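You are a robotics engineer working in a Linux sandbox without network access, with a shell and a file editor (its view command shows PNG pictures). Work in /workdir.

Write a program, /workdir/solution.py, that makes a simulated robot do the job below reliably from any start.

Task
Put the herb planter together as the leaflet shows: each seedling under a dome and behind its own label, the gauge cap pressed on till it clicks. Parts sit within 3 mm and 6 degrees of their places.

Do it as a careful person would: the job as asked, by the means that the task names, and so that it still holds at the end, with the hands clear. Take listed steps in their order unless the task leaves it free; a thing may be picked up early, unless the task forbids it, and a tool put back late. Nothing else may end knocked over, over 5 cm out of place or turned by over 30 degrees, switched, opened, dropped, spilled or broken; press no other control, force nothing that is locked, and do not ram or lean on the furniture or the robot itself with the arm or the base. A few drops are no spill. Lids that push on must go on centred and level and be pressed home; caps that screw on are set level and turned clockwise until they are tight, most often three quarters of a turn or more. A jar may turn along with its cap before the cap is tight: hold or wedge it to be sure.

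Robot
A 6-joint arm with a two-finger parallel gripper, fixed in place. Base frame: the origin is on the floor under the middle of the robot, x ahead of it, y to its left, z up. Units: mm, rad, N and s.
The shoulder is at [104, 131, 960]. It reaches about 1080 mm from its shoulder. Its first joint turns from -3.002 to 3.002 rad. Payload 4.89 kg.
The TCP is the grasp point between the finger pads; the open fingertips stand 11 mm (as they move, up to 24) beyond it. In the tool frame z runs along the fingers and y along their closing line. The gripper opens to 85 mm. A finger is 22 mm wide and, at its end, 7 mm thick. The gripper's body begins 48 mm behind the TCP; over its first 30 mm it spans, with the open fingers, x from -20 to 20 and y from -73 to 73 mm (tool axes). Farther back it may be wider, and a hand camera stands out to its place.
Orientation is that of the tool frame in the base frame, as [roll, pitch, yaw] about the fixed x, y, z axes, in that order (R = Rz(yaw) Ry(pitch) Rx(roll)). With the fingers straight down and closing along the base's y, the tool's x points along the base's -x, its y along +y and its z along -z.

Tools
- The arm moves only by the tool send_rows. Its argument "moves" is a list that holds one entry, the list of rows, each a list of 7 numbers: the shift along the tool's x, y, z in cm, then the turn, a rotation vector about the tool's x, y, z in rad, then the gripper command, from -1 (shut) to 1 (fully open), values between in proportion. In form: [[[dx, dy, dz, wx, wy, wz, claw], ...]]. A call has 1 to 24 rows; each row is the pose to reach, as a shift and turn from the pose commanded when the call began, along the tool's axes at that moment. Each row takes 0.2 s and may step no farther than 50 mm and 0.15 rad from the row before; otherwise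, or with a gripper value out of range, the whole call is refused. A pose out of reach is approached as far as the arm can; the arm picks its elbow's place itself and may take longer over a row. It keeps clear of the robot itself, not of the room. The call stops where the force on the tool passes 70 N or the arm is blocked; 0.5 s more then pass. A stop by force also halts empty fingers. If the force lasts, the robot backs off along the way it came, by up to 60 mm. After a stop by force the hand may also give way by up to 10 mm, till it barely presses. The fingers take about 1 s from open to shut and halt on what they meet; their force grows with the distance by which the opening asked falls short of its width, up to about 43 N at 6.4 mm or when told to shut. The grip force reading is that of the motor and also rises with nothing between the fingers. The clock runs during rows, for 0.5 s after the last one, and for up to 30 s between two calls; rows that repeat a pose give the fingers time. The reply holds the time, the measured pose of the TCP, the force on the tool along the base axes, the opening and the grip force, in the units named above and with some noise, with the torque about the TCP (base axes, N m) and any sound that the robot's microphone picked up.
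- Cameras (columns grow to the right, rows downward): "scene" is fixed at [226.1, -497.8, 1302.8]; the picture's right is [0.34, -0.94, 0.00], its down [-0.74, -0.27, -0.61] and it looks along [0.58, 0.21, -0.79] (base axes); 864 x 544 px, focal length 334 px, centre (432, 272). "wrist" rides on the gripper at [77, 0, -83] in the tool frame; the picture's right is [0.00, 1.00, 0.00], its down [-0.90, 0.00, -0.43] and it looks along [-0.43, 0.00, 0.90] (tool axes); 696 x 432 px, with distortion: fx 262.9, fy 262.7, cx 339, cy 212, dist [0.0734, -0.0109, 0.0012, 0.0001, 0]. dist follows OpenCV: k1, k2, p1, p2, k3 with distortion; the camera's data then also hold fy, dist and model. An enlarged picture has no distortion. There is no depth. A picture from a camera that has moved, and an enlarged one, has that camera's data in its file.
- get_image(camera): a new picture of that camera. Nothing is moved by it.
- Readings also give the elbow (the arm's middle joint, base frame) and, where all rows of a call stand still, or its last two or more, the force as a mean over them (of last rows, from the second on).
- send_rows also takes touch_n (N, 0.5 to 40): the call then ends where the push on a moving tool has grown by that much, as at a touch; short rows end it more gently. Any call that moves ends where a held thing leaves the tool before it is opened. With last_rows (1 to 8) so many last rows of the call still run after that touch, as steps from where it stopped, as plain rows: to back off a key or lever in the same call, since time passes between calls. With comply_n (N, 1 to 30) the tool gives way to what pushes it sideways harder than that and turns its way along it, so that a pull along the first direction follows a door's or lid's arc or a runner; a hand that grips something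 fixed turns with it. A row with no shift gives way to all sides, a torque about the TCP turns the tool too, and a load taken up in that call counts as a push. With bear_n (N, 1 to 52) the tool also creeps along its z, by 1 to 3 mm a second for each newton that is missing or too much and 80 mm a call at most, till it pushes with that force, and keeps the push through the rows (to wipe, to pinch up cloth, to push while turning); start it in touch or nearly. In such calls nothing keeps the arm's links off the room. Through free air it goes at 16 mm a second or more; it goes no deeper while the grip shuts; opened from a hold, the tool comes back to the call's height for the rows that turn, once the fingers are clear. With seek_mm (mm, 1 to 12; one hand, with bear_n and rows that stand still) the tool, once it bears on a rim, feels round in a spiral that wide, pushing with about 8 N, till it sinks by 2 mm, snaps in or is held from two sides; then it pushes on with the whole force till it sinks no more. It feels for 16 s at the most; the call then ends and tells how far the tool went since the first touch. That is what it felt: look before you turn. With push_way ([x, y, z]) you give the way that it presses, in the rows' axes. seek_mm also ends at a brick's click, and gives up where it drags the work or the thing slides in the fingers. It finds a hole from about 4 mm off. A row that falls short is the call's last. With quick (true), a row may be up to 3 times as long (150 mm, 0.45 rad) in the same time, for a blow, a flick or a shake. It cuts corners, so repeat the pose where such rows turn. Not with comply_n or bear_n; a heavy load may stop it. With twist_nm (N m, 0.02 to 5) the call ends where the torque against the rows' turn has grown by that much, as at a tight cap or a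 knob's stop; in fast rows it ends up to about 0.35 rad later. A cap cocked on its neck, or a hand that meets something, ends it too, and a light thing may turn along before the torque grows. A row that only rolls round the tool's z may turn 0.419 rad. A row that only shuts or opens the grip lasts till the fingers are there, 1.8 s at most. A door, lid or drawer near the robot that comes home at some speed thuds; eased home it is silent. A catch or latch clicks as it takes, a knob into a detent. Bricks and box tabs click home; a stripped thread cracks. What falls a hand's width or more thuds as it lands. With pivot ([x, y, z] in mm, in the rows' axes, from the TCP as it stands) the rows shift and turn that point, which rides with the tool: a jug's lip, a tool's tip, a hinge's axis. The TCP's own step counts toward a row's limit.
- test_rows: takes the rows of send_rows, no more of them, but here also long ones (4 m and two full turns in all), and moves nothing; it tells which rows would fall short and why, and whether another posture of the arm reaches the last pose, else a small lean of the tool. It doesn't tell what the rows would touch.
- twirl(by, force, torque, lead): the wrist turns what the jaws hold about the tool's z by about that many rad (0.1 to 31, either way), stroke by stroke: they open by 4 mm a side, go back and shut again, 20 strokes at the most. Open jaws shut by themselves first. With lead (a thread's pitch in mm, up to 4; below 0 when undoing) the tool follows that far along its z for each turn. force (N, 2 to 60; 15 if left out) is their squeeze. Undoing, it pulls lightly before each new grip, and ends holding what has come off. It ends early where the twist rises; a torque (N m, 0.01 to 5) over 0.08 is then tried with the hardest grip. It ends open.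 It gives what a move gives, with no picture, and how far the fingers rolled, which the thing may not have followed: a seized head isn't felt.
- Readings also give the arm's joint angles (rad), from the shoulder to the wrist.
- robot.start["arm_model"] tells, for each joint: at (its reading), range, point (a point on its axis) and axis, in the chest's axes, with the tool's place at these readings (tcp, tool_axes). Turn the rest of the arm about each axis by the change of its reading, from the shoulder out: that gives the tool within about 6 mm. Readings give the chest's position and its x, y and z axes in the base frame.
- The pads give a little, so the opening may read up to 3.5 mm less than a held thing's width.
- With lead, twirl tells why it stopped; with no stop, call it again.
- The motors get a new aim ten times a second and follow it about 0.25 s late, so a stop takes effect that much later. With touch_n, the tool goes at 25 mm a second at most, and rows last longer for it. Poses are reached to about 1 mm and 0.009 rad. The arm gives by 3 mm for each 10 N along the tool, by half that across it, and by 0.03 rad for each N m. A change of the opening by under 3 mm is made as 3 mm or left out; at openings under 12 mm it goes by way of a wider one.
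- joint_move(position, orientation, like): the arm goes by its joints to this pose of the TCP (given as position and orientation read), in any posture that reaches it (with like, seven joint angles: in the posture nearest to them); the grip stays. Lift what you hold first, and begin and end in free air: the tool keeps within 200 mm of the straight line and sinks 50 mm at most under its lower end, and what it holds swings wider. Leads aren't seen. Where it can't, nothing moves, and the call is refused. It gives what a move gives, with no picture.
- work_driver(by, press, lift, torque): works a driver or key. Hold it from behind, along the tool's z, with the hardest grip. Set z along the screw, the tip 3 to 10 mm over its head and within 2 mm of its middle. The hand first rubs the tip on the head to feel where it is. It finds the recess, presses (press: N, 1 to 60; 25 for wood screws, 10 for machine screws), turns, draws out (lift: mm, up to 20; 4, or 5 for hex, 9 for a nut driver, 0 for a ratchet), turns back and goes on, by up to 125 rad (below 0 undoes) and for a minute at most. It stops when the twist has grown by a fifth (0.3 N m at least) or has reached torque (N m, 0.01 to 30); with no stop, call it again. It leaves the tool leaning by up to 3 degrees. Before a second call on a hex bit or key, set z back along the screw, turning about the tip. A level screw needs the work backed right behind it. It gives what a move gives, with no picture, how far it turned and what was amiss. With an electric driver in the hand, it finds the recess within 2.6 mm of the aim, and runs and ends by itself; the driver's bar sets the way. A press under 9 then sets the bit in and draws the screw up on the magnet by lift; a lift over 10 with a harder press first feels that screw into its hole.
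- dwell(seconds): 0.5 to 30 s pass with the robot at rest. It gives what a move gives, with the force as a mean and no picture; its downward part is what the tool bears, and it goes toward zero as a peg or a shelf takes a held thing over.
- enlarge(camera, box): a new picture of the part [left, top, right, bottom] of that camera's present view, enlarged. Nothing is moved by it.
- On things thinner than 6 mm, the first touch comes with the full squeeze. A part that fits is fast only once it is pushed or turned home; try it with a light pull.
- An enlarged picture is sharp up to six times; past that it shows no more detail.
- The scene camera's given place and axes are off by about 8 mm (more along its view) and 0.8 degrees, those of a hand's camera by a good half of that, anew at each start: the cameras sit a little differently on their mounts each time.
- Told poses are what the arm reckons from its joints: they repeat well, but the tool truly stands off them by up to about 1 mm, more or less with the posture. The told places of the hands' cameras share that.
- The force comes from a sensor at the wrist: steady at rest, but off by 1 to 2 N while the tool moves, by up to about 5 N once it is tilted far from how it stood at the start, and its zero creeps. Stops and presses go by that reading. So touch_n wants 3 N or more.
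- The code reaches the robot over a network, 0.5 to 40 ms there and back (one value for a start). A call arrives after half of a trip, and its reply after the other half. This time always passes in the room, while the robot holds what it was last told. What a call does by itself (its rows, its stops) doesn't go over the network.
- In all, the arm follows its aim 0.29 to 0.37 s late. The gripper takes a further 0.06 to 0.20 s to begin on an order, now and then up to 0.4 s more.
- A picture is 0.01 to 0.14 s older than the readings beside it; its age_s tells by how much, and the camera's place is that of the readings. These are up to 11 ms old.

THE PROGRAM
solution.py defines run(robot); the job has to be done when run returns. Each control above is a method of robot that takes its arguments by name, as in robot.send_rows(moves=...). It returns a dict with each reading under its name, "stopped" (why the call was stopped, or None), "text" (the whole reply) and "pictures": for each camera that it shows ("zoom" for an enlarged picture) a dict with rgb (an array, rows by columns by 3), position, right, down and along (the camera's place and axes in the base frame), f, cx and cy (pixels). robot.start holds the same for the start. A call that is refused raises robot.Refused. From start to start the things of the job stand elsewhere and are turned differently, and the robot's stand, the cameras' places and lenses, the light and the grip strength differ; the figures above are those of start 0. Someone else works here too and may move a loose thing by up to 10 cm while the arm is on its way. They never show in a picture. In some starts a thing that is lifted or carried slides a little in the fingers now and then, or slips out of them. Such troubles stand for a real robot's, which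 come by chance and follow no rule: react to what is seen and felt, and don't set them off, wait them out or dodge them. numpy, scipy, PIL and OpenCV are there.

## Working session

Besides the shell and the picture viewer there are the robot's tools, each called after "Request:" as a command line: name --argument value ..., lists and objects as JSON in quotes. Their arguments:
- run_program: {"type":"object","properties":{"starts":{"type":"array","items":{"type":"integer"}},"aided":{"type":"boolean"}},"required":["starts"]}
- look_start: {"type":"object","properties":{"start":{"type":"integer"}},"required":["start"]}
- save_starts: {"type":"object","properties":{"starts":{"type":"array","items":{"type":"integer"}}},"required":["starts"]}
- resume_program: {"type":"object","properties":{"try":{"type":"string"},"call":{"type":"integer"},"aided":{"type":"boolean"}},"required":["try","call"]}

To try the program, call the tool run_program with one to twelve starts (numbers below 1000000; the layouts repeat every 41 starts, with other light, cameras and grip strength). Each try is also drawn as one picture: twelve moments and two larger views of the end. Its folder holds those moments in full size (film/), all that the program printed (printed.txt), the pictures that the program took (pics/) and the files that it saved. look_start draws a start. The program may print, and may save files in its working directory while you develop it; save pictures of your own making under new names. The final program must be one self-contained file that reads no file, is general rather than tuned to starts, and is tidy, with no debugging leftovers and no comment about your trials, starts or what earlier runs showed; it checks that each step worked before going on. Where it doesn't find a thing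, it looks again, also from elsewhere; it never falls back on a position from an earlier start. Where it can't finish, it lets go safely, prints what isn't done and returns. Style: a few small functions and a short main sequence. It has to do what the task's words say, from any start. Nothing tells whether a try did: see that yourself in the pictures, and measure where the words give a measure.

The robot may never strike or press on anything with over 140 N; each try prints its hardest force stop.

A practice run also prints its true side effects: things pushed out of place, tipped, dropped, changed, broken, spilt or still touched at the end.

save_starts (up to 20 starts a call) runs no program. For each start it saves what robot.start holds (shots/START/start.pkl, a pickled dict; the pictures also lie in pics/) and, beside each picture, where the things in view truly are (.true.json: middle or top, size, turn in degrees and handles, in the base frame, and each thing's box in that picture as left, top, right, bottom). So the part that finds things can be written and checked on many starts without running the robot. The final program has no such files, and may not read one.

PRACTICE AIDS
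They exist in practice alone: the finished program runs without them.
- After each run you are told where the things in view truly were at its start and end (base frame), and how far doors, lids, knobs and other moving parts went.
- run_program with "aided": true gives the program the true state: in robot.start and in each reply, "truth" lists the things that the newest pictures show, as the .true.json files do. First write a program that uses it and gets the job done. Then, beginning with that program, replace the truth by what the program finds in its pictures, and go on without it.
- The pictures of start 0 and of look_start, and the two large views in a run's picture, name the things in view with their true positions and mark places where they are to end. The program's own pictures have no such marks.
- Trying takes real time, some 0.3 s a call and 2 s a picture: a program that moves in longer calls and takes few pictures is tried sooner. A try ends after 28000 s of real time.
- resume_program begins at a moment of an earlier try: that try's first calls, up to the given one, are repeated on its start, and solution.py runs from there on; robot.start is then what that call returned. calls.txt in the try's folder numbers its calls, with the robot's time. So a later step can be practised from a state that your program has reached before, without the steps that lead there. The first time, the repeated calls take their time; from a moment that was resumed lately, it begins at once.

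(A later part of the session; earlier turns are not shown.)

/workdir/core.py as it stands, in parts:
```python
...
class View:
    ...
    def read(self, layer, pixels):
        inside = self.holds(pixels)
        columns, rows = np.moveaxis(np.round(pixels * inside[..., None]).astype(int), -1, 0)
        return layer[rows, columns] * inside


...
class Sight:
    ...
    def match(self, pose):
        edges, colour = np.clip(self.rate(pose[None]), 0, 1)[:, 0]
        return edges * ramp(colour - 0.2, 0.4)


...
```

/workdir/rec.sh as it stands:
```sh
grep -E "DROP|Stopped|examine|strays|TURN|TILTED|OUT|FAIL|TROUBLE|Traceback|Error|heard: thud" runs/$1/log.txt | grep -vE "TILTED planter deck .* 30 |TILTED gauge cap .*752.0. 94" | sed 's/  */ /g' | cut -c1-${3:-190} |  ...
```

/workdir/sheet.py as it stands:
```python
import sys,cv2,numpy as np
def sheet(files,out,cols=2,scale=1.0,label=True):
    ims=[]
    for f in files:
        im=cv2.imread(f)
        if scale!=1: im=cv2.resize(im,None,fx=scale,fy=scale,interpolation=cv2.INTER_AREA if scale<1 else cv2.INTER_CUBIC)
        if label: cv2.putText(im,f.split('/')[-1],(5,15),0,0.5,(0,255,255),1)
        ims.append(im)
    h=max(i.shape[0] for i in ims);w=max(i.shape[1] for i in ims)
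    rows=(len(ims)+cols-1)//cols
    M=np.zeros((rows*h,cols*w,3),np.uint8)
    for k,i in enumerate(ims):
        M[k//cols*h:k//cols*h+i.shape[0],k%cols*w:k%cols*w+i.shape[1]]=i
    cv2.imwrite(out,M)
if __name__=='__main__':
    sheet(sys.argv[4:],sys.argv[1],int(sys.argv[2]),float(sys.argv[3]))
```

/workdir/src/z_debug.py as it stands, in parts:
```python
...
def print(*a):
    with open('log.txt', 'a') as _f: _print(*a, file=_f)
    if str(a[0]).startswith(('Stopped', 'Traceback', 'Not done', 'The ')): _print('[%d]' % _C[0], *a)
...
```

Request:
run_program --starts '[9,13,14,15,16,17]' --aided true

```text
start 9: the program ran to its end; ended at 1936 s after 1024 calls; force stops 0; side effects: none; picture: runs/048_start9/film.png
truly, at the start (base frame, mm): planter deck middle [452.0, -218.0, 750.0], turned -132.0 degrees; planter pot middle [744.0, 53.0, 769.0], turned 12.0 degrees; basil seedling middle [817.0, -145.0, 791.0], turned -127.0 degrees; basil label middle [338.0, -622.0, 774.0], turned -126.0 degrees; seedling dome middle [383.0, -420.0, 777.0], turned -141.0 degrees; planter pot middle [949.0, -344.0, 769.0], turned 155.0 degrees; purple basil seedling middle [774.0, -203.0, 791.0], turned -127.0 degrees; purple basil label middle [427.0, -501.0, 774.0], turned -126.0 degrees; seedling dome middle [297.0, -484.0, 777.0], turned -139.0 degrees; planter pot middle [645.0, 0.0, 769.0], turned 6.0 degrees; chive seedling middle [860.0, -87.0, 794.0], turned -127.0 degrees; chive label middle [382.0, -561.0, 774.0], turned -126.0 degrees; seedling dome middle [192.0, -526.0, 777.0], turned -157.0 degrees; gauge tube middle [451.0, -562.0, 794.0], turned -126.0 degrees; gauge float middle [404.0, -627.0, 803.0], turned -126.0 degrees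; gauge cap middle [276.0, -360.0, 752.0], turned -34.0 degrees
truly, at the end (base frame, mm): planter deck middle [561.0, -321.0, 808.0], turned -135.0 degrees; planter pot middle [544.0, -360.0, 786.0], turned -67.0 degrees; basil seedling middle [643.0, -256.0, 807.0], turned -165.0 degrees; basil label middle [608.0, -221.0, 828.0], turned -134.0 degrees; seedling dome middle [645.0, -257.0, 844.0], turned -105.0 degrees; planter pot middle [594.0, -309.0, 786.0], turned 110.0 degrees; purple basil seedling middle [594.0, -309.0, 807.0], turned -144.0 degrees; purple basil label middle [558.0, -272.0, 828.0], turned -135.0 degrees; seedling dome middle [425.0, -454.0, 772.0], turned 55.0 degrees; planter pot middle [644.0, -257.0, 786.0], turned 29.0 degrees; chive seedling middle [544.0, -360.0, 810.0], turned -171.0 degrees; chive label middle [506.0, -324.0, 828.0], turned -135.0 degrees; seedling dome middle [192.0, -526.0, 777.0], turned -157.0 degrees; gauge tube middle [495.0, -409.0, 790.0], turned -109.0 degrees; gauge float middle [495.0, -409.0, 804.0], turned -112.0 degrees; gauge cap middle [495.0, -409.0, 853.0], turned -169.0 degrees
[46] Stopped short, as the deck slipped out of the fingers.
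[97] Stopped short, as the deck slipped out of the fingers.
[262] Stopped short, as the basil seedling is not seen in the fingers.
[559] Stopped short, as the dome slipped out of the fingers.
[744] Stopped short, as no grasp reaches the dome.
[809] Stopped short, as no grasp reaches the dome.
[810] Stopped: SKIP middle dome
[840] Stopped short, as the arm did not get through (None).
[871] Stopped short, as the arm did not get through (None).
[872] Stopped: SKIP right dome
[912] Stopped short, as the basil label slipped out of the fingers.
[1024] The planter is put together.

start 13: the program ran to its end; ended at 760 s after 350 calls; force stops 0; side effects: none; picture: runs/048_start13/film.png
truly, at the start (base frame, mm): planter deck middle [606.0, -295.0, 750.0], turned -137.0 degrees; planter pot middle [1064.0, -25.0, 769.0], turned -63.0 degrees; basil seedling middle [901.0, -183.0, 791.0], turned -128.0 degrees; basil label middle [438.0, -722.0, 774.0], turned -129.0 degrees; seedling dome middle [528.0, -511.0, 777.0], turned -159.0 degrees; planter pot middle [1038.0, -289.0, 769.0], turned 131.0 degrees; purple basil seedling middle [857.0, -240.0, 791.0], turned -128.0 degrees; purple basil label middle [532.0, -605.0, 774.0], turned -129.0 degrees; seedling dome middle [462.0, -572.0, 777.0], turned -120.0 degrees; planter pot middle [770.0, -133.0, 769.0], turned 57.0 degrees; chive seedling middle [946.0, -127.0, 794.0], turned -128.0 degrees; chive label middle [485.0, -664.0, 774.0], turned -129.0 degrees; seedling dome middle [373.0, -508.0, 777.0], turned -132.0 degrees; gauge tube middle [553.0, -668.0, 794.0], turned -129.0 degrees; gauge float middle [503.0, -730.0, 803.0], turned -129.0 degrees; gauge cap middle [403.0,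 -429.0, 752.0], turned 127.0 degrees
truly, at the end (base frame, mm): planter deck middle [639.0, -330.0, 788.0], turned -135.0 degrees; planter pot middle [1064.0, -25.0, 769.0], turned -63.0 degrees; basil seedling middle [901.0, -183.0, 791.0], turned -128.0 degrees; basil label middle [438.0, -722.0, 774.0], turned -129.0 degrees; seedling dome middle [528.0, -511.0, 777.0], turned -159.0 degrees; planter pot middle [1038.0, -289.0, 769.0], turned 131.0 degrees; purple basil seedling middle [857.0, -240.0, 791.0], turned -128.0 degrees; purple basil label middle [532.0, -605.0, 774.0], turned -129.0 degrees; seedling dome middle [462.0, -572.0, 777.0], turned -120.0 degrees; planter pot middle [770.0, -133.0, 769.0], turned 57.0 degrees; chive seedling middle [946.0, -127.0, 794.0], turned -128.0 degrees; chive label middle [485.0, -664.0, 774.0], turned -129.0 degrees; seedling dome middle [373.0, -508.0, 777.0], turned -132.0 degrees; gauge tube middle [553.0, -668.0, 794.0], turned -129.0 degrees; gauge float middle [503.0, -730.0, 803.0], turned -129.0 degrees; gauge cap middle [403.0, -429.0, 752.0], turned 127.0 degrees
[48] Stopped short, as the deck slipped out of the fingers.
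[153] Stopped short, as no grasp reaches the deck.
[202] Stopped short, as no grasp reaches the deck.
[251] Stopped short, as no grasp reaches the deck.
[300] Stopped short, as no grasp reaches the deck.
[349] Stopped short, as no grasp reaches the deck.
[350] Not done: deck, left pot, middle pot, right pot, basil seedling, purple basil seedling, chive seedling, gauge tube, gauge float, gauge cap, left dome, middle dome, right dome, basil label, purple basil label, chive label, the cap's click.

start 14: the program ran to its end; ended at 1297 s after 761 calls; force stops 0; side effects: none; picture: runs/048_start14/film.png
truly, at the start (base frame, mm): planter deck middle [582.0, -217.0, 750.0], turned -136.0 degrees; planter pot middle [898.0, 42.0, 769.0], turned -31.0 degrees; basil seedling middle [893.0, -262.0, 791.0], turned -132.0 degrees; basil label middle [361.0, -703.0, 774.0], turned -139.0 degrees; seedling dome middle [424.0, -398.0, 777.0], turned -146.0 degrees; planter pot middle [764.0, -232.0, 769.0], turned 137.0 degrees; purple basil seedling middle [846.0, -316.0, 791.0], turned -132.0 degrees; purple basil label middle [475.0, -605.0, 774.0], turned -139.0 degrees; seedling dome middle [319.0, -518.0, 777.0], turned -152.0 degrees; planter pot middle [789.0, -136.0, 769.0], turned 0.0 degrees; chive seedling middle [941.0, -209.0, 794.0], turned -132.0 degrees; chive label middle [418.0, -654.0, 774.0], turned -139.0 degrees; seedling dome middle [348.0, -603.0, 777.0], turned -136.0 degrees; gauge tube middle [485.0, -670.0, 794.0], turned -139.0 degrees; gauge float middle [424.0, -723.0, 803.0], turned -139.0 degrees; gauge cap middle [454.0, -491.0, 767.0], turned -152.0 degrees
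truly, at the end (base frame, mm): planter deck middle [632.0, -393.0, 808.0], turned -135.0 degrees; planter pot middle [614.0, -431.0, 786.0], turned -95.0 degrees; basil seedling middle [715.0, -328.0, 807.0], turned -155.0 degrees; basil label middle [679.0, -292.0, 828.0], turned -135.0 degrees; seedling dome middle [715.0, -330.0, 844.0], turned -120.0 degrees; planter pot middle [715.0, -329.0, 786.0], turned 131.0 degrees; purple basil seedling middle [665.0, -379.0, 807.0], turned -60.0 degrees; purple basil label middle [629.0, -344.0, 828.0], turned -135.0 degrees; seedling dome middle [664.0, -378.0, 844.0], turned -120.0 degrees; planter pot middle [664.0, -379.0, 786.0], turned -62.0 degrees; chive seedling middle [614.0, -432.0, 810.0], turned -161.0 degrees; chive label middle [579.0, -395.0, 828.0], turned -135.0 degrees; seedling dome middle [614.0, -432.0, 844.0], turned -100.0 degrees; gauge tube middle [565.0, -479.0, 790.0], turned -116.0 degrees; gauge float middle [565.0, -480.0, 804.0], turned -130.0 degrees; gauge cap middle [565.0, -479.0, 853.0], turned -115.0 degrees
[153] Stopped short, as the purple basil seedling is not seen in the fingers.
[248] Stopped short, as the purple basil seedling is not where it was.
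[314] Stopped short, as the purple basil seedling is not where it was.
[315] Stopped: SKIP purple basil seedling
[482] Stopped short, as no free way was found.
[761] The planter is put together.

start 15: the program ran to its end; ended at 777 s after 340 calls; force stops 0; side effects: none; picture: runs/048_start15/film.png
truly, at the start (base frame, mm): planter deck middle [637.0, -253.0, 750.0], turned 42.0 degrees; planter pot middle [937.0, 24.0, 769.0], turned -123.0 degrees; basil seedling middle [1001.0, -209.0, 791.0], turned -140.0 degrees; basil label middle [464.0, -703.0, 774.0], turned -127.0 degrees; seedling dome middle [516.0, -511.0, 777.0], turned -170.0 degrees; planter pot middle [878.0, -175.0, 769.0], turned 35.0 degrees; purple basil seedling middle [946.0, -255.0, 791.0], turned -140.0 degrees; purple basil label middle [554.0, -582.0, 774.0], turned -127.0 degrees; seedling dome middle [412.0, -515.0, 777.0], turned -139.0 degrees; planter pot middle [816.0, -87.0, 769.0], turned 4.0 degrees; chive seedling middle [1056.0, -163.0, 794.0], turned -140.0 degrees; chive label middle [509.0, -642.0, 774.0], turned -127.0 degrees; seedling dome middle [349.0, -559.0, 777.0], turned -123.0 degrees; gauge tube middle [578.0, -644.0, 794.0], turned -127.0 degrees; gauge float middle [530.0, -708.0, 803.0], turned -127.0 degrees; gauge cap middle [457.0, -423.0, 752.0], turned 2.0 degrees
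truly, at the end (base frame, mm): planter deck middle [637.0, -253.0, 750.0], turned 42.0 degrees; planter pot middle [937.0, 24.0, 769.0], turned -123.0 degrees; basil seedling middle [1001.0, -209.0, 791.0], turned -140.0 degrees; basil label middle [464.0, -703.0, 774.0], turned -127.0 degrees; seedling dome middle [516.0, -511.0, 777.0], turned -170.0 degrees; planter pot middle [878.0, -175.0, 769.0], turned 35.0 degrees; purple basil seedling middle [946.0, -255.0, 791.0], turned -140.0 degrees; purple basil label middle [554.0, -582.0, 774.0], turned -127.0 degrees; seedling dome middle [412.0, -515.0, 777.0], turned -139.0 degrees; planter pot middle [816.0, -87.0, 769.0], turned 4.0 degrees; chive seedling middle [1056.0, -163.0, 794.0], turned -140.0 degrees; chive label middle [509.0, -642.0, 774.0], turned -127.0 degrees; seedling dome middle [349.0, -559.0, 777.0], turned -123.0 degrees; gauge tube middle [578.0, -644.0, 794.0], turned -127.0 degrees; gauge float middle [530.0, -708.0, 803.0], turned -127.0 degrees; gauge cap middle [457.0, -423.0, 752.0], turned 2.0 degrees
[54] Stopped short, as no grasp reaches the deck.
[111] Stopped short, as no grasp reaches the deck.
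[168] Stopped short, as no grasp reaches the deck.
[225] Stopped short, as no grasp reaches the deck.
[282] Stopped short, as no grasp reaches the deck.
[339] Stopped short, as no grasp reaches the deck.
[340] Not done: deck, left pot, middle pot, right pot, basil seedling, purple basil seedling, chive seedling, gauge tube, gauge float, gauge cap, left dome, middle dome, right dome, basil label, purple basil label, chive label, the cap's click.

start 16: the program ran to its end; ended at 2678 s after 1458 calls; force stops 0; side effects: none; picture: runs/048_start16/film.png
truly, at the start (base frame, mm): planter deck middle [598.0, -207.0, 750.0], turned -139.0 degrees; planter pot middle [913.0, 7.0, 769.0], turned 55.0 degrees; basil seedling middle [912.0, -172.0, 791.0], turned -142.0 degrees; basil label middle [392.0, -730.0, 774.0], turned -133.0 degrees; seedling dome middle [425.0, -405.0, 777.0], turned -117.0 degrees; planter pot middle [823.0, -130.0, 769.0], turned 51.0 degrees; purple basil seedling middle [855.0, -216.0, 791.0], turned -142.0 degrees; purple basil label middle [494.0, -620.0, 774.0], turned -133.0 degrees; seedling dome middle [442.0, -592.0, 777.0], turned -132.0 degrees; planter pot middle [785.0, -403.0, 769.0], turned 102.0 degrees; chive seedling middle [968.0, -127.0, 794.0], turned -142.0 degrees; chive label middle [443.0, -675.0, 774.0], turned -133.0 degrees; seedling dome middle [331.0, -561.0, 777.0], turned -95.0 degrees; gauge tube middle [511.0, -684.0, 794.0], turned -133.0 degrees; gauge float middle [457.0, -742.0, 803.0], turned -133.0 degrees; gauge cap middle [474.0, -502.0, 752.0], turned 45.0 degrees
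truly, at the end (base frame, mm): planter deck middle [632.0, -391.0, 808.0], turned -135.0 degrees; planter pot middle [871.0, -86.0, 762.0], turned 99.0 degrees; basil seedling middle [718.0, -327.0, 807.0], turned -149.0 degrees; basil label middle [393.0, -729.0, 774.0], turned -133.0 degrees; seedling dome middle [769.0, -435.0, 777.0], turned -79.0 degrees; planter pot middle [665.0, -380.0, 786.0], turned -2.0 degrees; purple basil seedling middle [665.0, -379.0, 807.0], turned -159.0 degrees; purple basil label middle [628.0, -342.0, 828.0], turned -135.0 degrees; seedling dome middle [714.0, -330.0, 848.0], turned -91.0 degrees; planter pot middle [718.0, -327.0, 786.0], turned 150.0 degrees; chive label middle [578.0, -392.0, 828.0], turned -135.0 degrees; seedling dome middle [666.0, -380.0, 844.0], turned -57.0 degrees; gauge tube middle [566.0, -478.0, 790.0], turned -124.0 degrees; gauge float middle [592.0, -609.0, 751.0], turned -67.0 degrees; gauge cap middle [566.0, -478.0, 853.0], turned 168.0 degrees; planter trough middle [632.0, -392.0, 775.0], turned -135.0 degrees
[171] Stopped short, as the pot slipped out of the fingers.
[220] Stopped short, as no free way was found.
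[261] Stopped short, as no free way was found.
[262] Stopped: SKIP right pot
[262] Stopped: SKIP chive seedling
[262] Stopped: SKIP right dome
[350] Stopped short, as the purple basil seedling is not seen in the fingers.
[475] Stopped short, as the gauge float slipped out of the fingers.
[524] Stopped short, as no free way was found.
[565] Stopped short, as no free way was found.
[566] Stopped: SKIP gauge float
[642] Stopped short, as the gauge tube is not where it was.
[756] Stopped short, as the dome slipped out of the fingers.
[837] Stopped short, as the dome is not where it was.
[1000] Stopped short, as the dome is not where it was.
[1001] Stopped: SKIP left dome
[1185] Stopped short, as the basil label does not go in.
[1322] Stopped short, as the basil label does not go in.
[1332] Stopped: SKIP basil label
[1373] Stopped short, as the purple basil label slipped out of the fingers.
[1458] The planter is put together.

start 17: the program ran to its end; ended at 1479 s after 821 calls; force stops 0; side effects: none; picture: runs/048_start17/film.png
truly, at the start (base frame, mm): planter deck middle [580.0, -322.0, 750.0], turned -136.0 degrees; planter pot middle [959.0, -89.0, 769.0], turned 28.0 degrees; basil seedling middle [959.0, -284.0, 791.0], turned -124.0 degrees; basil label middle [452.0, -715.0, 774.0], turned -136.0 degrees; seedling dome middle [472.0, -529.0, 777.0], turned -150.0 degrees; planter pot middle [794.0, -97.0, 769.0], turned 5.0 degrees; purple basil seedling middle [919.0, -343.0, 791.0], turned -124.0 degrees; purple basil label middle [560.0, -612.0, 774.0], turned -136.0 degrees; seedling dome middle [343.0, -559.0, 777.0], turned -157.0 degrees; planter pot middle [872.0, -179.0, 769.0], turned 156.0 degrees; chive seedling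 middle [999.0, -224.0, 794.0], turned -124.0 degrees; chive label middle [506.0, -663.0, 774.0], turned -136.0 degrees; seedling dome middle [360.0, -658.0, 777.0], turned 163.0 degrees; gauge tube middle [573.0, -676.0, 794.0], turned -136.0 degrees; gauge float middle [516.0, -732.0, 803.0], turned -136.0 degrees; gauge cap middle [437.0, -443.0, 767.0], turned -148.0 degrees
truly, at the end (base frame, mm): planter deck middle [668.0, -428.0, 808.0], turned -135.0 degrees; planter pot middle [650.0, -465.0, 786.0], turned -49.0 degrees; basil seedling middle [802.0, -272.0, 757.0], turned 60.0 degrees; basil label middle [563.0, -570.0, 747.0], turned 41.0 degrees; seedling dome middle [751.0, -364.0, 844.0], turned -119.0 degrees; planter pot middle [700.0, -415.0, 786.0], turned 21.0 degrees; purple basil seedling middle [700.0, -414.0, 807.0], turned -142.0 degrees; purple basil label middle [665.0, -379.0, 828.0], turned -135.0 degrees; seedling dome middle [700.0, -415.0, 844.0], turned -118.0 degrees; planter pot middle [751.0, -365.0, 786.0], turned -179.0 degrees; chive seedling middle [650.0, -465.0, 810.0], turned -153.0 degrees; chive label middle [614.0, -430.0, 828.0], turned -134.0 degrees; seedling dome middle [651.0, -465.0, 844.0], turned -168.0 degrees; gauge tube middle [602.0, -513.0, 790.0], turned -122.0 degrees; gauge float middle [602.0, -513.0, 804.0], turned -125.0 degrees; gauge cap middle [602.0, -513.0, 853.0], turned 148.0 degrees
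[130] Stopped short, as the basil seedling is not seen in the fingers.
[210] Stopped short, as the basil seedling was not found.
[315] Stopped short, as the basil seedling was not found.
[316] Stopped: SKIP basil seedling
[536] Stopped short, as the dome slipped out of the fingers.
[638] Stopped short, as the basil label slipped out of the fingers.
[695] Stopped short, as no grasp reaches the basil label.
[744] Stopped short, as no grasp reaches the basil label.
[745] Stopped: SKIP basil label
[821] The planter is put together.
```

```bash
cd /workdir; for s in 15 13; do echo == $s; sh rec.sh 048_start$s 9 170; done; echo == 9;  sh rec.sh 048_start9 70 150 | grep -vE "examine.*tilt [01] m.*tilt [01]$" | head -36; grep -n "did not get through" -B6 runs/048_start9/log.txt | head -9 | cut -c1-200
```

```text
== 15
 TURN ABOUT deck
 examine deck [ 637.1 -252.8 750. ] m0.62 -> [ 637.6 -253.7 750.3] tilt 1 m0.80 #1 32s ERR [ 0.6 -0.7] 0.3 tilt 0
 TURN ABOUT deck
 examine deck [ 637.6 -253.7 750.3] m0.80 -> [ 637.5 -253.9 750.2] tilt 1 m0.80 #2 32s ERR [ 0.5 -0.9] 0.2 tilt 0
Stopped short, as no grasp reaches the deck.
 strays purple basil label call 79 44s [ 554. -586. 772.]/0.39 [ 553. -586. 780.]/0.34 [ 555. -589. 766.]/0.44 [ 548. -586. 802.]/0.20 [ 556. -563. 852.]/0.00
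 examine purple basil label [ 554.8 -589. 766.3] m0.44 -> [ 553.3 -583.2 773.7] tilt 1 m0.61 #3 26s ERR [-0.7 -1.2] -0.3 tilt 0
 examine deck [ 637.2 -252.8 750.2] m0.66 -> [ 637.5 -253.6 750.3] tilt 0 m0.80 #4 21s ERR [ 0.5 -0.6] 0.3 tilt 0
 TURN ABOUT deck
== 13
 DROP injected deck 160 call 47
 TROUBLE the deck slipped out of the fingers
Stopped short, as the deck slipped out of the fingers.
 TILTED planter deck [639.0, -330.0, 788.0] 53 -135.0 [740.0, 836.0]
 strays deck call 73 54s [ 646. -336. 782.]/0.25 [ 695. -288. 789.]/0.17 [ 774. -795. 819.]/0.16 [707. 45. 777.]/0.04
 examine deck [ 645.7 -336.1 782.3] m0.25 -> [ 642.5 -333.5 782.2] tilt 16 m0.21 #3 28s ERR [ 3.5 -3.5] 32.6 tilt 53
 examine deck [ 694.5 -287.9 789.5] m0.17 -> [ 691.9 -287.2 776.3] tilt 7 m0.12 #4 26s ERR [52.9 42.8] 26.4 tilt 53
 examine deck [ 774.2 -795.2 818.6] m0.16 -> [ 790.4 -806.4 824.6] tilt 6 m0.14 #5 28s ERR [ 151.4 -476.4] 74.6 tilt 53
 strays deck call 121 53s [ 643. -333. 789.]/0.38 [ 687. -275. 803.]/0.20 [ 767. -781. 796.]/0.16 [ 601. -324. 835.]/0.13 [737. 74. 734.]/0.00
== 9
 DROP injected deck 45 call 45
Stopped short, as the deck slipped out of the fingers.
 strays deck call 71 49s [ 409. -259. 751.]/0.13 [ 495. -160. 749.]/0.42 [ 440. -183. 843.]/0.03 [ 377. -347. 819.]/0.08 [ 87. -652. 750.]/0.01
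 DROP injected deck 110 call 96
 TROUBLE the deck slipped out of the fingers
Stopped short, as the deck slipped out of the fingers.
 strays deck call 122 61s [ 462. -227. 750.]/0.30 [ 507. -171. 750.]/0.43 [ 139. -646. 762.]/0.12 [ 369. -291. 831.]/0.07 [533. -88. 869.]/0.00
 DROP injected basil seedling 45 call 257
 hold foot(tool) [-8. 0.] [0. 0. 0.] turn [ 0. -0. -0.] m0.49 w 31.3 #35 FAIL ERR [-131.3 -52.8] 76.0 tilt 0
 TROUBLE the basil seedling is not seen in the fingers
Stopped short, as the basil seedling is not seen in the fingers.
 strays basil seedling call 296 25s [ 815. -145. 788.]/0.54 [ 800. -181. 843.]/0.10 [ 796. -135. 781.]/0.17 [ 848. -121. 752.]/0.03 [871. 182. 814.]/0
 DROP injected gauge tube 45 call 412
 examine gauge cap [ 275.8 -360.4 751.7] m0.34 -> [ 276. -360. 751.6] tilt 94 m0.53 #67 17s ERR [ 0. -0.] 19.3 tilt 94
 TROUBLE the dome slipped out of the fingers
Stopped short, as the dome slipped out of the fingers.
 TILTED seedling dome [425.0, -454.0, 772.0] 136 55.0 [721.0, 822.0]
 strays dome call 584 22s [ 541. -307. 809.]/0.16 [ 542. -289. 757.]/0.00 [ 377. -466. 765.]/0.12 [ 654. -268. 802.]/0.19 [ 542. -359. 811.]/0.28
 examine dome [ 541.8 -359.4 811.2] m0.28 -> [ 541.2 -360.1 808.3] tilt 104 m0.21 #82 30s ERR [-103.8 -103.1] 10.0 tilt 0
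 examine dome [ 653.7 -267.8 802.4] m0.19 -> [ 654.4 -268.4 798.5] tilt 76 m0.17 #83 15s ERR [ 9.4 -11.4] -17.3 tilt 0
 examine dome [ 541.5 -307. 809.3] m0.16 -> [ 595. -306.3 805.8] tilt 102 m0.17 #84 16s ERR [-50. -49.3] 6.7 tilt 0
 examine dome [ 377.4 -466. 765. ] m0.12 -> [ 380.4 -464. 768.7] tilt 132 m0.12 #85 15s ERR [-44.6 -10. ] 72.5 tilt 136
 strays dome call 640 30s [ 435. -539. 775.]/0.17 [ 598. -326. 796.]/0.21 [ 536. -322. 746.]/0.00 [ 593. -259. 799.]/0.17 [ 611. -295. 808.]/0.25
 examine dome [ 610.6 -294.7 808.4] m0.25 -> [ 592.4 -309.1 808.8] tilt 103 m0.19 #86 26s ERR [-52.6 -52.1] 10.3 tilt 0
 examine dome [ 598. -326.5 796.4] m0.21 -> [ 595.6 -327.4 798.7] tilt 80 m0.19 #87 13s ERR [-49.4 -70.4] -14.7 tilt 0
 examine dome [ 434.6 -539.3 774.5] m0.17 -> [ 375.1 -519.7 761. ] tilt 97 m0.04 #88 14s ERR [-49.9 -65.7] 44.8 tilt 136
 examine dome [ 593.5 -259. 799. ] m0.17 -> [ 619.2 -311.4 788.2] tilt 73 m0.08 #89 14s ERR [-25.8 -54.4] -29.6 tilt 0
 strays dome call 696 31s [ 430. -543. 777.]/0.16 [ 596. -301. 828.]/0.20 [ 602. -320. 801.]/0.23 [ 653. -244. 826.]/0.25 [ 618. -227. 846.]/0.14
 examine dome [ 653.2 -243.9 826.4] m0.25 -> [ 645.3 -255.2 821. ] tilt 116 m0.20 #90 25s ERR [0.3 1.8] 30.1 tilt 0
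 examine dome [ 601.6 -320.2 801.4] m0.23 -> [ 594.8 -327.1 800.5] tilt 76 m0.20 #91 15s ERR [-50.2 -70.1] -15.5 tilt 0
 examine dome [ 596.2 -301.4 828.3] m0.20 -> [ 592.5 -308.4 809.5] tilt 105 m0.23 #92 15s ERR [-52.5 -51.4] 12.2 tilt 0
 examine dome [ 592.5 -308.4 809.5] m0.23 -> [ 656.2 -265.8 801.9] tilt 90 m0.26 #93 14s ERR [11.2 -8.8] -5.2 tilt 0
 TURN ABOUT dome
 examine dome [ 656.2 -265.8 801.9] m0.26 -> [ 646.8 -258. 807. ] tilt 98 m0.20 #94 17s ERR [ 1.8 -1. ] 5.0 tilt 0
 TURN ABOUT dome
 examine dome [ 646.8 -258. 807. ] m0.20 -> [ 643.5 -254.1 801.1] tilt 99 m0.11 #95 17s ERR [-1.5 2.9] -0.3 tilt 0
290-  > dome [ 192.2 -526.1  777. ] 0.0  0.47
291-  > basil label [ 338.7 -621.3  774. ] -124.5  0.47
292-  > chive label [ 383.  -561.2  774. ] -123.8  0.45
293-  > trough [ 562.  -321.6  774.6] -134.7  0.74
294-PLACE right dome call 834 t 1584.0
295-   examine dome [ 192.2 -526.1  777. ] m0.47 -> [ 192.2 -526.1  777. ] tilt 0 m0.47 #101 15s ERR [ 0.2 -0.1] 0.0 tilt 0
296:Stopped short, as the arm did not get through (None).
--
299-  > dome [ 192.3 -526.3  777. ] 0.0  0.50
```

```bash
cd /workdir && for s in 14 16 17; do echo == $s; sh rec.sh 048_start$s 140 150 | grep -vE "examine.*tilt [01] m.*tilt [01]$|SKIP|TROUBLE|thud" | grep -vE "examine.* m0\.[01][0-9] #" | head -44; done
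```

```text
== 14
 DROP injected purple basil seedling 260 call 150
 hold foot(tool) [-6. 0.] [0. 0. 0.] turn [-0. -0. -0.] m0.48 w 32.0 #28 FAIL ERR [-49.7 -50.9] 59.7 tilt 0
Stopped short, as the purple basil seedling is not seen in the fingers.
 strays purple basil seedling call 186 19s [ 696. -553. 755.]/0.28 [ 691. -459. 837.]/0.00 [ 692. -473. 791.]/0.04 [ 653. -564. 874.]/0.00 [ 662. -510
 examine purple basil seedling [ 695.6 -553. 754.6] m0.28 -> [ 695.7 -552.7 756.1] tilt 89 m0.37 #29 27s ERR [ 0.7 -1.7] 21.2 tilt 87
 examine purple basil seedling [ 695.7 -552.7 756.1] m0.37 -> [ 695.6 -552.6 756.1] tilt 88 m0.34 #30 16s ERR [ 0.6 -1.6] 20.8 tilt 87
 track purple basil seedling [ 664.3 -376.7 761. ] moved [-3.1 0.5 0. ] m0.00 #37 FAIL ERR [-9.8 27.2] -43.0 tilt 98
Stopped short, as the purple basil seedling is not where it was.
 strays purple basil seedling call 273 46s [ 673. -402. 830.]/0.47 [ 675. -461. 753.]/0.02 [ 647. -446. 759.]/0.07 [ 670. -380. 840.]/0.10 [ 647. -544
 examine purple basil seedling [ 673.3 -401.7 830.4] m0.47 -> [ 673.6 -401.3 831. ] tilt 99 m0.51 #38 28s ERR [-0.4 2.7] 33.8 tilt 98
 examine purple basil seedling [ 673.6 -401.3 831. ] m0.51 -> [ 673.5 -401.3 830.7] tilt 99 m0.51 #39 18s ERR [-0.5 2.7] 33.4 tilt 98
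 track purple basil seedling [ 664.9 -377.4 761. ] moved [ 1. -0.2 0. ] m0.23 #44 FAIL ERR [-1.1 1.7] 0.0 tilt 0
Stopped short, as the purple basil seedling is not where it was.
 DROP injected gauge tube 130 call 390
 DROP injected gauge cap 45 call 442
Stopped short, as no free way was found.
 examine basil label [ 361. -702.1 774. ] m0.53 -> [ 361.1 -702.3 773.7] tilt 2 m0.60 #94 17s ERR [0.1 0.7] -0.3 tilt 0
 examine purple basil label [ 474.9 -604.2 774. ] m0.53 -> [ 475. -604.7 773.5] tilt 2 m0.61 #100 16s ERR [0. 0.3] -0.5 tilt 0
 examine chive label [ 418.2 -652.4 774. ] m0.48 -> [ 418.9 -654.7 773.4] tilt 2 m0.55 #106 20s ERR [-0.1 0.3] -0.6 tilt 0
== 16
 strays gauge cap call 63 34s [ 503. -516. 748.]/0.02 [ 501. -505. 766.]/0.10 [ 532. -976. 763.]/0.10 [ 532. -931. 795.]/0.00 [ 527. -890. 866.]/0.00
 examine gauge cap [ 476.6 -501.4 751.7] m0.25 -> [ 474.7 -501.5 752.1] tilt 94 m0.53 #1 27s ERR [0.7 0.5] 19.7 tilt 94
 DROP injected right pot 280 call 170
Stopped short, as the pot slipped out of the fingers.
 TILTED planter pot [871.0, -86.0, 762.0] 77 99.0 [723.0, 802.0]
 strays pot call 196 66s [870. -83. 762.]/0.48 [863. -66. 763.]/0.16 [864. -85. 772.]/0.17 [936. 129. 757.]/0.13 [859. -45. 824.]/0.00
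 strays gauge cap call 196 54s [ 509. -532. 757.]/0.13 [ 474. -518. 778.]/0.07 [ 435. -505. 846.]/0.00 [ 475. -501. 750.]/0.30 [ 470. -503. 799.]/0.02
 examine pot [870.4 -83.3 761.9] m0.48 -> [871.2 -84.6 762.5] tilt 77 m0.65 #23 22s ERR [0.2 1.4] 33.3 tilt 77
 examine gauge cap [ 474.3 -500.3 751.7] m0.32 -> [ 474.8 -501.5 752.2] tilt 94 m0.52 #24 20s ERR [0.8 0.5] 20.0 tilt 94
 examine pot [871.2 -84.6 762.5] m0.65 -> [871. -84.3 762.8] tilt 77 m0.65 #25 30s ERR [0. 1.7] 33.5 tilt 77
Stopped short, as no free way was found.
 strays gauge cap call 245 40s [ 509. -530. 755.]/0.08 [ 475. -501. 750.]/0.29 [ 485. -509. 776.]/0.08 [ 427. -526. 849.]/0.00 [ 432. -512. 844.]/0.00
 examine gauge cap [ 474.7 -501.2 750.5] m0.29 -> [ 474.8 -501.7 752. ] tilt 94 m0.52 #26 25s ERR [0.8 0.3] 19.8 tilt 94
 examine pot [871.3 -84.6 762.8] m0.46 -> [871.3 -84.4 762.5] tilt 77 m0.65 #27 20s ERR [0.3 1.6] 33.3 tilt 77
Stopped short, as no free way was found.
 strays gauge cap call 286 24s [ 502. -505. 752.]/0.09 [ 495. -499. 761.]/0.10 [ 531. -896. 864.]/0.00 [ 528. -967. 767.]/0.08 [ 529. -928. 803.]/0.00
 examine gauge cap [ 476.4 -501.2 751.7] m0.26 -> [ 474.7 -501.5 752. ] tilt 93 m0.52 #28 24s ERR [0.7 0.5] 19.6 tilt 94
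 DROP injected purple basil seedling 45 call 345
 hold foot(tool) [-3. 0.] [0. 0. 0.] turn [ 0. -0. 0.] m0.51 w 31.6 #38 FAIL ERR [-50.1 -48.9] 59.3 tilt 0
Stopped short, as the purple basil seedling is not seen in the fingers.
 strays purple basil seedling call 383 21s [ 856. -213. 784.]/0.40 [ 855. -186. 820.]/0.13 [ 854. -213. 783.]/0.36 [ 895. -195. 766.]/0.11 [ 852. -201
 strays gauge cap call 383 41s [ 508. -532. 757.]/0.12 [ 474. -497. 796.]/0.03 [ 440. -504. 849.]/0.00 [ 468. -503. 811.]/0.01 [ 474. -501. 751.]/0.31
 examine gauge cap [ 474.4 -500.6 750.7] m0.31 -> [ 474.8 -501.5 751.8] tilt 94 m0.53 #40 18s ERR [0.8 0.5] 19.6 tilt 94
 DROP injected gauge float 220 call 474
Stopped short, as the gauge float slipped out of the fingers.
 strays gauge float call 500 20s [ 594. -608. 755.]/0.43 [903. 127. 771.]/0.26 [913. 95. 806.]/0.00 [ 614. -585. 807.]/0.05 [ 575. -615. 813.]/0.03
 strays gauge cap call 500 28s [ 499. -507. 752.]/0.07 [ 485. -511. 779.]/0.04 [ 474. -501. 751.]/0.27 [ 434. -520. 833.]/0.00 [ 413. -492. 842.]/0.00
 examine gauge float [ 593.6 -608.4 754.8] m0.43 -> [ 592.4 -609.7 752.2] tilt 97 m0.55 #56 30s ERR [0.4 0.3] 19.8 tilt 96
 examine gauge cap [ 474. -500.7 751.1] m0.27 -> [ 474.6 -501.5 752.2] tilt 94 m0.53 #57 17s ERR [0.6 0.5] 19.9 tilt 94
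 examine gauge float [ 592.4 -609.7 752.2] m0.55 -> [ 592.4 -609.8 752. ] tilt 97 m0.56 #58 16s ERR [0.4 0.2] 19.5 tilt 96
Stopped short, as no free way was found.
 strays gauge cap call 549 23s [ 495. -501. 757.]/0.13 [ 485. -517. 771.]/0.10 [ 515. -990. 768.]/0.01 [ 544. -969. 777.]/0.07 [ 542. -935. 804.]/0.00
 examine gauge cap [ 494.6 -501.4 756.6] m0.13 -> [ 474.8 -501.9 751.7] tilt 94 m0.53 #59 22s ERR [0.8 0.1] 19.4 tilt 94
 examine gauge float [ 593.6 -608.4 752. ] m0.40 -> [ 592.3 -609.7 752. ] tilt 97 m0.56 #60 13s ERR [0.3 0.3] 19.4 tilt 96
Stopped short, as no free way was found.
 strays gauge cap call 590 34s [ 475. -501. 749.]/0.26 [ 479. -519. 776.]/0.08 [ 438. -499. 824.]/0.00 [ 440. -514. 859.]/0.00 [ 474. -501. 750.]/0.33
 examine gauge cap [ 474.3 -500.7 750.2] m0.33 -> [ 474.8 -501.5 751.9] tilt 94 m0.53 #61 20s ERR [0.8 0.5] 19.7 tilt 94
 TILTED gauge float [592.0, -610.0, 751.0] 96 -69.0 [739.0, 764.0]
 examine gauge cap [ 474.8 -501.5 751.9] m0.53 -> [ 474.9 -501.5 751.8] tilt 94 m0.53 #62 12s ERR [0.9 0.5] 19.6 tilt 94
 TURN ABOUT gauge cap
 examine gauge cap [746.4 8.2 752. ] m0.62 -> [749.4 9.1 751.8] tilt 93 m0.53 #65 10s ERR [0.4 1.1] 21.3 tilt 93
 track gauge tube [ 567. -476.4 746. ] moved [0. 0. 0.] m0.00 #69 FAIL ERR [0.1 1.7] -0.0 tilt 0
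Stopped short, as the gauge tube is not where it was.
 strays gauge cap call 674 17s [794. 9. 758.]/0.02 [742. 19. 776.]/0.06 [748. 14. 751.]/0.20 [745. 26. 852.]/0.00 [701. -17. 843.]/0.00
== 17
 DROP injected basil seedling 130 call 127
 hold foot(tool) [-4. 3.] [0. 0. 0.] turn [-0. -0. -0.] m0.47 w 31.8 #23 FAIL ERR [-50.6 -92.3] 88.5 tilt 89
Stopped short, as the basil seedling is not seen in the fingers.
 strays basil seedling call 162 23s [ 805. -272. 757.]/0.11 [ 756. -274. 814.]/0.03 [1107. 10. 850.]/0.00 [1082. 10. 854.]/0.00 [ 799. -228. 844.]/0.0
 strays basil seedling call 194 43s [ 805. -272. 755.]/0.26 [ 668. -299. 870.]/0.00 [ 715. -261. 834.]/0.09 [ 754. -264. 800.]/0.10 [ 744. -206. 854.]
 examine basil seedling [ 805.5 -272.4 754.8] m0.26 -> [ 804.3 -272.3 756.4] tilt 90 m0.23 #25 17s ERR [ 2.3 -0.3] 23.5 tilt 89
Stopped short, as the basil seedling was not found.
 strays basil seedling call 235 28s [ 805. -273. 756.]/0.22 [ 712. -276. 834.]/0.04 [932. 109. 844.]/0.00 [1099. -2. 852.]/0.00 [993. 115. 827.]/0.00
 strays basil seedling call 267 35s [ 805. -272. 758.]/0.10 [1109. 10. 847.]/0.00 [ 776. -259. 783.]/0.05 [ 755. -274. 814.]/0.02 [1078. 7. 859.]/0.00
 examine basil seedling [ 804.8 -272.2 758.2] m0.10 -> [ 804.1 -272.6 756.3] tilt 90 m0.21 #28 16s ERR [ 2.1 -0.6] 23.6 tilt 89
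 strays basil seedling call 299 45s [ 806. -272. 754.]/0.26 [ 701. -260. 846.]/0.03 [ 754. -264. 800.]/0.11 [ 682. -309. 861.]/0.00 [ 804. -206. 818.]
 examine basil seedling [ 805.6 -272.2 754.3] m0.26 -> [ 804.2 -272.6 756.2] tilt 91 m0.21 #29 18s ERR [ 2.2 -0.6] 23.5 tilt 89
Stopped short, as the basil seedling was not found.
 TILTED basil seedling [802.0, -272.0, 757.0] 89 60.0 [733.0, 780.0]
 DROP injected gauge tube 280 call 424
 DROP injected middle dome 70 call 535
Stopped short, as the dome slipped out of the fingers.
 strays dome call 561 21s [ 654. -468. 795.]/0.00 [ 606. -527. 819.]/0.24 [ 736. -312. 789.]/0.30 [ 753. -363. 813.]/0.26 [ 716. -422. 797.]/0.30
 DROP injected basil label 200 call 637
Stopped short, as the basil label slipped out of the fingers.
 strays basil label call 663 35s [ 567. -573. 753.]/0.59 [ 770. -256. 760.]/0.09 [ 549. -563. 772.]/0.28 [1034. 94. 813.]/0.00 [976. 135. 835.]/0.00
 examine basil label [ 566.5 -572.5 753.3] m0.59 -> [ 565.8 -572.7 753.9] tilt 124 m0.66 #86 33s ERR [ 0.8 -0.7] 27.2 tilt 123
 examine basil label [ 565.8 -572.7 753.9] m0.66 -> [ 566. -572.8 754. ] tilt 124 m0.66 #87 21s ERR [ 1. -0.8] 27.3 tilt 123
 TURN ABOUT basil label
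 examine basil label [ 566. -572.8 754. ] m0.66 -> [ 566.2 -572.8 753.5] tilt 123 m0.67 #88 20s ERR [ 1.2 -0.8] 26.7 tilt 123
 TURN ABOUT basil label
 examine basil label [ 566.2 -572.8 753.5] m0.67 -> [ 565.9 -572.9 754.1] tilt 124 m0.65 #89 21s ERR [ 0.9 -0.9] 27.4 tilt 123
Stopped short, as no grasp reaches the basil label.
 examine basil label [ 566.2 -572.6 754.1] m0.56 -> [ 566. -572.7 753.5] tilt 124 m0.66 #90 27s ERR [ 1. -0.7] 26.8 tilt 123
 TURN ABOUT basil label
 examine basil label [ 566. -572.7 753.5] m0.66 -> [ 565.9 -572.7 753.8] tilt 124 m0.67 #91 19s ERR [ 0.9 -0.7] 27.2 tilt 123
 TURN ABOUT basil label
 examine basil label [ 565.9 -572.7 753.8] m0.67 -> [ 566.1 -572.7 753.4] tilt 124 m0.67 #92 20s ERR [ 1.1 -0.7] 26.7 tilt 123
Stopped short, as no grasp reaches the basil label.
 TILTED basil label [565.0, -572.0, 754.0] 123 41.0 [740.0, 768.0]
 examine purple basil label [ 562.6 -613.1 774. ] m0.41 -> [ 562.6 -613.9 773.1] tilt 1 m0.61 #93 20s ERR [ 1.6 -0.9] -0.9 tilt 4
 examine chive label [ 507.5 -664.4 774. ] m0.47 -> [ 510. -666.7 773. ] tilt 1 m0.60 #99 18s ERR [ 1. -0.7] -1.0 tilt 3
 TILTED basil label [563.0, -570.0, 747.0] 104 41.0 [740.0, 754.0]
```

```bash
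cd /workdir && python - <<'E'
import glob,re,numpy as np,collections
for f in sorted(glob.glob('runs/*/log.txt')):
    L=open(f).read().split('\n'); inj=False; step=''; pk=None; phase=''
    for i,l in enumerate(L):
        if l.startswith('PLACE'): step=l[6:].split(' call')[0]; inj=False; phase='lift'
        if 'DROP inj' in l: inj=True
        if 'INSERT' in l: phase='travel'
        if 'hold foot' in l: phase='hover'
        m=re.match(r'\s+track .*?\[(.*?)\]',l)
        if m and phase=='lift': pk=np.array(m.group(1).split(),float)
        if 'stop:' in l and ('left the' in l or 'held thing' in l) and not inj and 'seedling' not in step:
            p=np.array(re.findall(r'\[\s*([-\d. ]+)\]',l)[1].split(),float)
            print(f[5:-8],step,phase,(p-pk).round() if pk is not None else p)
M=collections.defaultdict(list)
for f in sorted(glob.glob('runs/04[2678]*/log.txt')):
    phase=''
    for l in open(f):
        if l.startswith('PLACE'): phase='pick'
        if 'INSERT' in l: phase='host'
        if 'in at' in l: phase='seated'
        m=re.match(r'\s+track (.*?) \[.* m([\d.]+) #',l)
        if m: M[m.group(1),phase].append(float(m.group(2)))
for k in sorted(M): print(k,len(M[k]),sorted(M[k])[:4],np.median(M[k]))
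E
```

```text
023_start2  hover [ 820.9 -240.5 1084.6]
023_start3  hover [ 895.8 -144.4  823.9]
023_start4  hover [ 932.5 -252.5 1071.3]
023_start6  hover [ 904.7 -126.9  813.8]
023_start6  hover [ 905.3 -127.6  813.7]
023_start6  hover [ 905.  -127.7  814.1]
024_start6   [ 905.6 -127.2  813.8]
027_start6   [ 905.2 -127.1  813.8]
027_start6   [ 905.5 -126.6  813.9]
028_start6   [ 905.5 -127.4  813.7]
029_start6   [ 905.1 -127.2  813.6]
030_start2 right pot travel [-193. -278.  176.]
033_start0   [799.1 -14.6 814.2]
033_start0   [749.4 -66.4 814.2]
033_start0   [749.3 -66.4 813.8]
033_start0   [749.3 -66.4 814.3]
033_start0   [749.2 -66.4 814.7]
033_start0   [853.7  36.7 814.2]
034_start0   [799.9 -14.9 814.1]
034_start0   [800.1 -14.8 813.9]
034_start0   [800.  -15.1 813.8]
034_start0   [750.4 -66.3 814. ]
034_start0   [750.2 -66.4 813.5]
034_start0   [750.1 -66.4 813. ]
034_start0   [750.1 -66.4 812.4]
034_start0   [853.5  37.2 813.4]
034_start0   [853.7  37.2 812.7]
037_start0   [790.3  -1.7 794.9]
038_start0   [802.3 -14.9 813.4]
038_start0   [802.3 -15.  813.7]
039_start0   [802.1 -15.2 813.4]
040_start0   [802.  -15.5 812.9]
040_start0   [802.  -15.5 813.3]
040_start0   [802.  -15.4 812.8]
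040_start0   [801.7 -15.5 812.9]
040_start0   [801.9 -15.4 813.1]
040_start0   [801.8 -15.6 812.5]
040_start0   [751.8 -67.1 813.5]
040_start0   [752.  -67.2 813.5]
040_start0   [751.9 -67.3 813.3]
040_start0   [852.4  36.6 813.5]
040_start0   [852.4  36.7 813.9]
040_start0   [852.3  36.7 814. ]
040_start0   [852.5  37.3 813.6]
041_start0   [802.2 -15.2 813. ]
041_start0   [802.6 -15.3 813.1]
041_start0   [751.8 -66.8 812.9]
041_start0   [851.1  37.2 813. ]
042_start0 purple basil label lift [  2.   1. 103.]
042_start3 deck lift [-23.  29.  80.]
042_start3 gauge tube travel [ 76. 165. 176.]
042_start3 gauge tube travel [-78.  17. 167.]
042_start8 right dome lift [ -0.   0. 138.]
043_start7   [ 834.9 -213.9  814. ]
043_start7   [ 834.3 -214.   814.1]
043_start7   [ 834.3 -213.9  814.6]
043_start7   [ 834.5 -213.5  813.4]
043_start7   [ 834.5 -214.1  813.6]
043_start7   [ 834.2 -213.6  813.3]
043_start7   [ 833.8 -214.3  814.2]
043_start7   [ 778.6 -259.1  814.5]
043_start7   [ 778.6 -259.3  814.2]
043_start7   [ 778.7 -259.6  813.8]
043_start7   [ 778.7 -259.1  814.4]
043_start7   [ 778.6 -259.4  814.3]
043_start7   [ 890.2 -168.5  814.5]
043_start7   [ 889.5 -167.6  814. ]
043_start7   [ 889.7 -168.   813.7]
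044_start7   [ 834.5 -213.8  821.6]
044_start7   [ 834.5 -213.7  814.3]
044_start7   [ 834.2 -213.9  813.8]
044_start7   [ 834.3 -213.7  860.3]
044_start7   [ 834.2 -213.8  814.6]
044_start7   [ 834.7 -213.5  823.7]
044_start7   [ 834.6 -213.6  850.5]
044_start7   [ 834.3 -214.   814.3]
044_start7   [ 834.9 -213.9  813.4]
044_start7   [ 834.3 -214.   814.3]
044_start7   [ 834.7 -213.8  821.2]
044_start7   [ 778.7 -259.3  813.4]
044_start7   [ 778.7 -259.3  861.7]
044_start7   [ 778.5 -259.5  814. ]
044_start7   [ 778.9 -259.2  813.9]
044_start7   [ 778.8 -259.4  813.8]
044_start7   [ 778.6 -259.2  821.3]
044_start7   [ 779.3 -258.9  813.7]
044_start7   [ 889.9 -168.5  829.3]
045_start7   [ 834.5 -214.1  813.9]
045_start7   [ 834.6 -214.1  813.7]
045_start7   [ 834.7 -213.9  813.4]
045_start7   [ 834.4 -213.6  814.4]
045_start7   [ 834.4 -213.9  814.5]
045_start7   [ 834.4 -213.6  814.1]
045_start7   [ 834.7 -213.9  813.4]
045_start7   [ 834.  -214.   814.4]
045_start7   [ 778.2 -258.5  814.2]
045_start7   [ 778.7 -259.4  813.7]
045_start7   [ 778.4 -259.6  814.5]
045_start7   [ 778.4 -259.3  814.4]
045_start7   [ 778.6 -259.6  814.4]
045_start7   [ 779.  -259.5  813.5]
045_start7   [ 779.5 -259.2  814.1]
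045_start7   [ 778.2 -259.3  814.2]
045_start7   [ 778.4 -259.5  813.5]
045_start7   [ 778.5 -258.5  814.2]
045_start7   [ 889.9 -168.7  814.3]
045_start7   [ 890.1 -168.5  813.8]
045_start7   [ 889.9 -168.6  813.9]
045_start7   [ 890.3 -168.6  813.1]
045_start7   [ 890.  -168.9  814. ]
048_start16 purple basil label travel [  1.   2. 202.]
048_start9 middle dome travel [  1.   0. 236.]
('basil label', 'pick') 36 [0.46, 0.57, 0.6, 0.62] 0.695
('basil label', 'seated') 14 [0.58, 0.65, 0.65, 0.7] 0.75
('basil seedling', 'pick') 38 [0.4, 0.41, 0.42, 0.44] 0.5
('basil seedling', 'seated') 17 [0.0, 0.56, 0.57, 0.59] 0.62
('chive label', 'pick') 34 [0.54, 0.56, 0.58, 0.61] 0.685
('chive label', 'seated') 16 [0.48, 0.49, 0.62, 0.63] 0.725
('chive seedling', 'pick') 36 [0.37, 0.42, 0.43, 0.44] 0.52
('chive seedling', 'seated') 16 [0.0, 0.48, 0.53, 0.59] 0.635
('deck', 'host') 133 [0.35, 0.35, 0.38, 0.4] 0.71
('deck', 'pick') 60 [0.1, 0.25, 0.4, 0.4] 0.77
('deck', 'seated') 18 [0.71, 0.73, 0.74, 0.74] 0.75
('dome', 'pick') 103 [0.25, 0.37, 0.4, 0.4] 0.5
('dome', 'seated') 45 [0.12, 0.51, 0.52, 0.53] 0.58
('gauge cap', 'pick') 38 [0.47, 0.51, 0.53, 0.55] 0.7
('gauge cap', 'seated') 16 [0.57, 0.57, 0.61, 0.63] 0.66
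('gauge float', 'pick') 34 [0.64, 0.65, 0.66, 0.68] 0.71
('gauge float', 'seated') 15 [0.78, 0.79, 0.79, 0.8] 0.82
('gauge tube', 'host') 34 [0.0, 0.58, 0.61, 0.62] 0.69
('gauge tube', 'pick') 40 [0.68, 0.69, 0.69, 0.71] 0.77
('gauge tube', 'seated') 16 [0.66, 0.67, 0.68, 0.69] 0.725
('pot', 'host') 99 [0.0, 0.37, 0.45, 0.46] 0.78
('pot', 'pick') 112 [0.01, 0.56, 0.63, 0.64] 0.74
('pot', 'seated') 52 [0.74, 0.74, 0.74, 0.74] 0.78
('purple basil label', 'pick') 40 [0.53, 0.58, 0.58, 0.6] 0.72
('purple basil label', 'seated') 17 [0.6, 0.67, 0.68, 0.72] 0.75
('purple basil seedling', 'pick') 40 [0.33, 0.38, 0.39, 0.4] 0.5
('purple basil seedling', 'seated') 17 [0.0, 0.23, 0.5, 0.55] 0.61
('trough', 'host') 18 [0.44, 0.66, 0.67, 0.7] 0.76
```

```bash
cd /workdir && grep -n -B12 "no free way" runs/048_start14/log.txt | cut -c1-160 | tail -13; sed -n '835,841p' runs/048_start9/calls.txt | cut -c1-250; ls runs/048_start16/state_* | tr '\n' ' ' | sed 's/runs.048_start16.//g'; python sheet.py tmp/s.jpg 3 0.6 runs/048_start14/d03[2-7]*.jpg
```

```text
196-      [456] stop: row 3: touch as was asked; the commanded [ 565.  -476.2  877.7] [0.3, 0.3, 2.8] 20.8
197-      [459] stop: row 5: touch as was asked; the commanded [ 564.6 -475.   878. ] [-0.1, 0.3, 0.5] 20.8
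198-      [461] stop: row 3: touch as was asked; the commanded [ 564.7 -476.9  877.9] [-0.3, 1.1, 2.0] 20.8
199-      [464] stop: row 6: touch as was asked; the commanded [ 564.8 -475.8  878. ] [-0.1, -0.5, 1.1] 20.8
200-      [466] stop: row 3: touch as was asked; the commanded [ 565.  -477.8  877.7] [-0.9, 1.2, 2.9] 20.8
201-      [469] stop: row 6: touch as was asked; the commanded [ 565.7 -476.7  877.7] [-0.5, -0.5, 0.4] 20.8
202-      [471] stop: row 3: touch as was asked; the commanded [ 565.8 -478.   877.8] [-0.4, 1.1, 4.0] 20.8
203-      [474] stop: row 5: touch as was asked; the commanded [ 566.  -476.7  877.6] [-0.2, 0.2, 0.3] 20.8
204-      [476] stop: row 3: touch as was asked; the commanded [ 567.  -476.6  877.5] [-1.0, 1.5, 2.7] 20.8
205-      [479] stop: row 5: touch as was asked; the commanded [ 566.1 -474.4  877.8] [-0.4, 0.0, 0.7] 20.8
206-      [481] stop: row 3: touch as was asked; the commanded [ 566.7 -476.4  877.6] [-0.4, 1.2, 2.4] 20.8
207:   TROUBLE no free way was found
208:Stopped short, as no free way was found.
835 1604.0 s send_rows
836 1605.3 s send_rows
837 1605.3 s enlarge
838 1607.1 s send_rows
839 1607.1 s enlarge
840 1608.9 s send_rows
841 1610.2 s send_rows
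state_1025.txt state_1091.txt state_1219.txt state_1228.txt state_126.txt state_1356.txt state_1398.txt state_1406.txt state_1432.txt state_153.txt state_196.txt state_212.txt state_245.txt state_253.txt state_286.txt state_294.txt state_325.txt state_383.txt state_399.txt state_430.txt state_457.txt state_500.txt state_516.txt state_549.txt state_557.txt state_590.txt state_598.txt state_63.txt state_674.txt state_682.txt state_71.txt state_738.txt state_781.txt state_862.txt state_918.txt state_982.txt state_99.txt state_990.txt 
```

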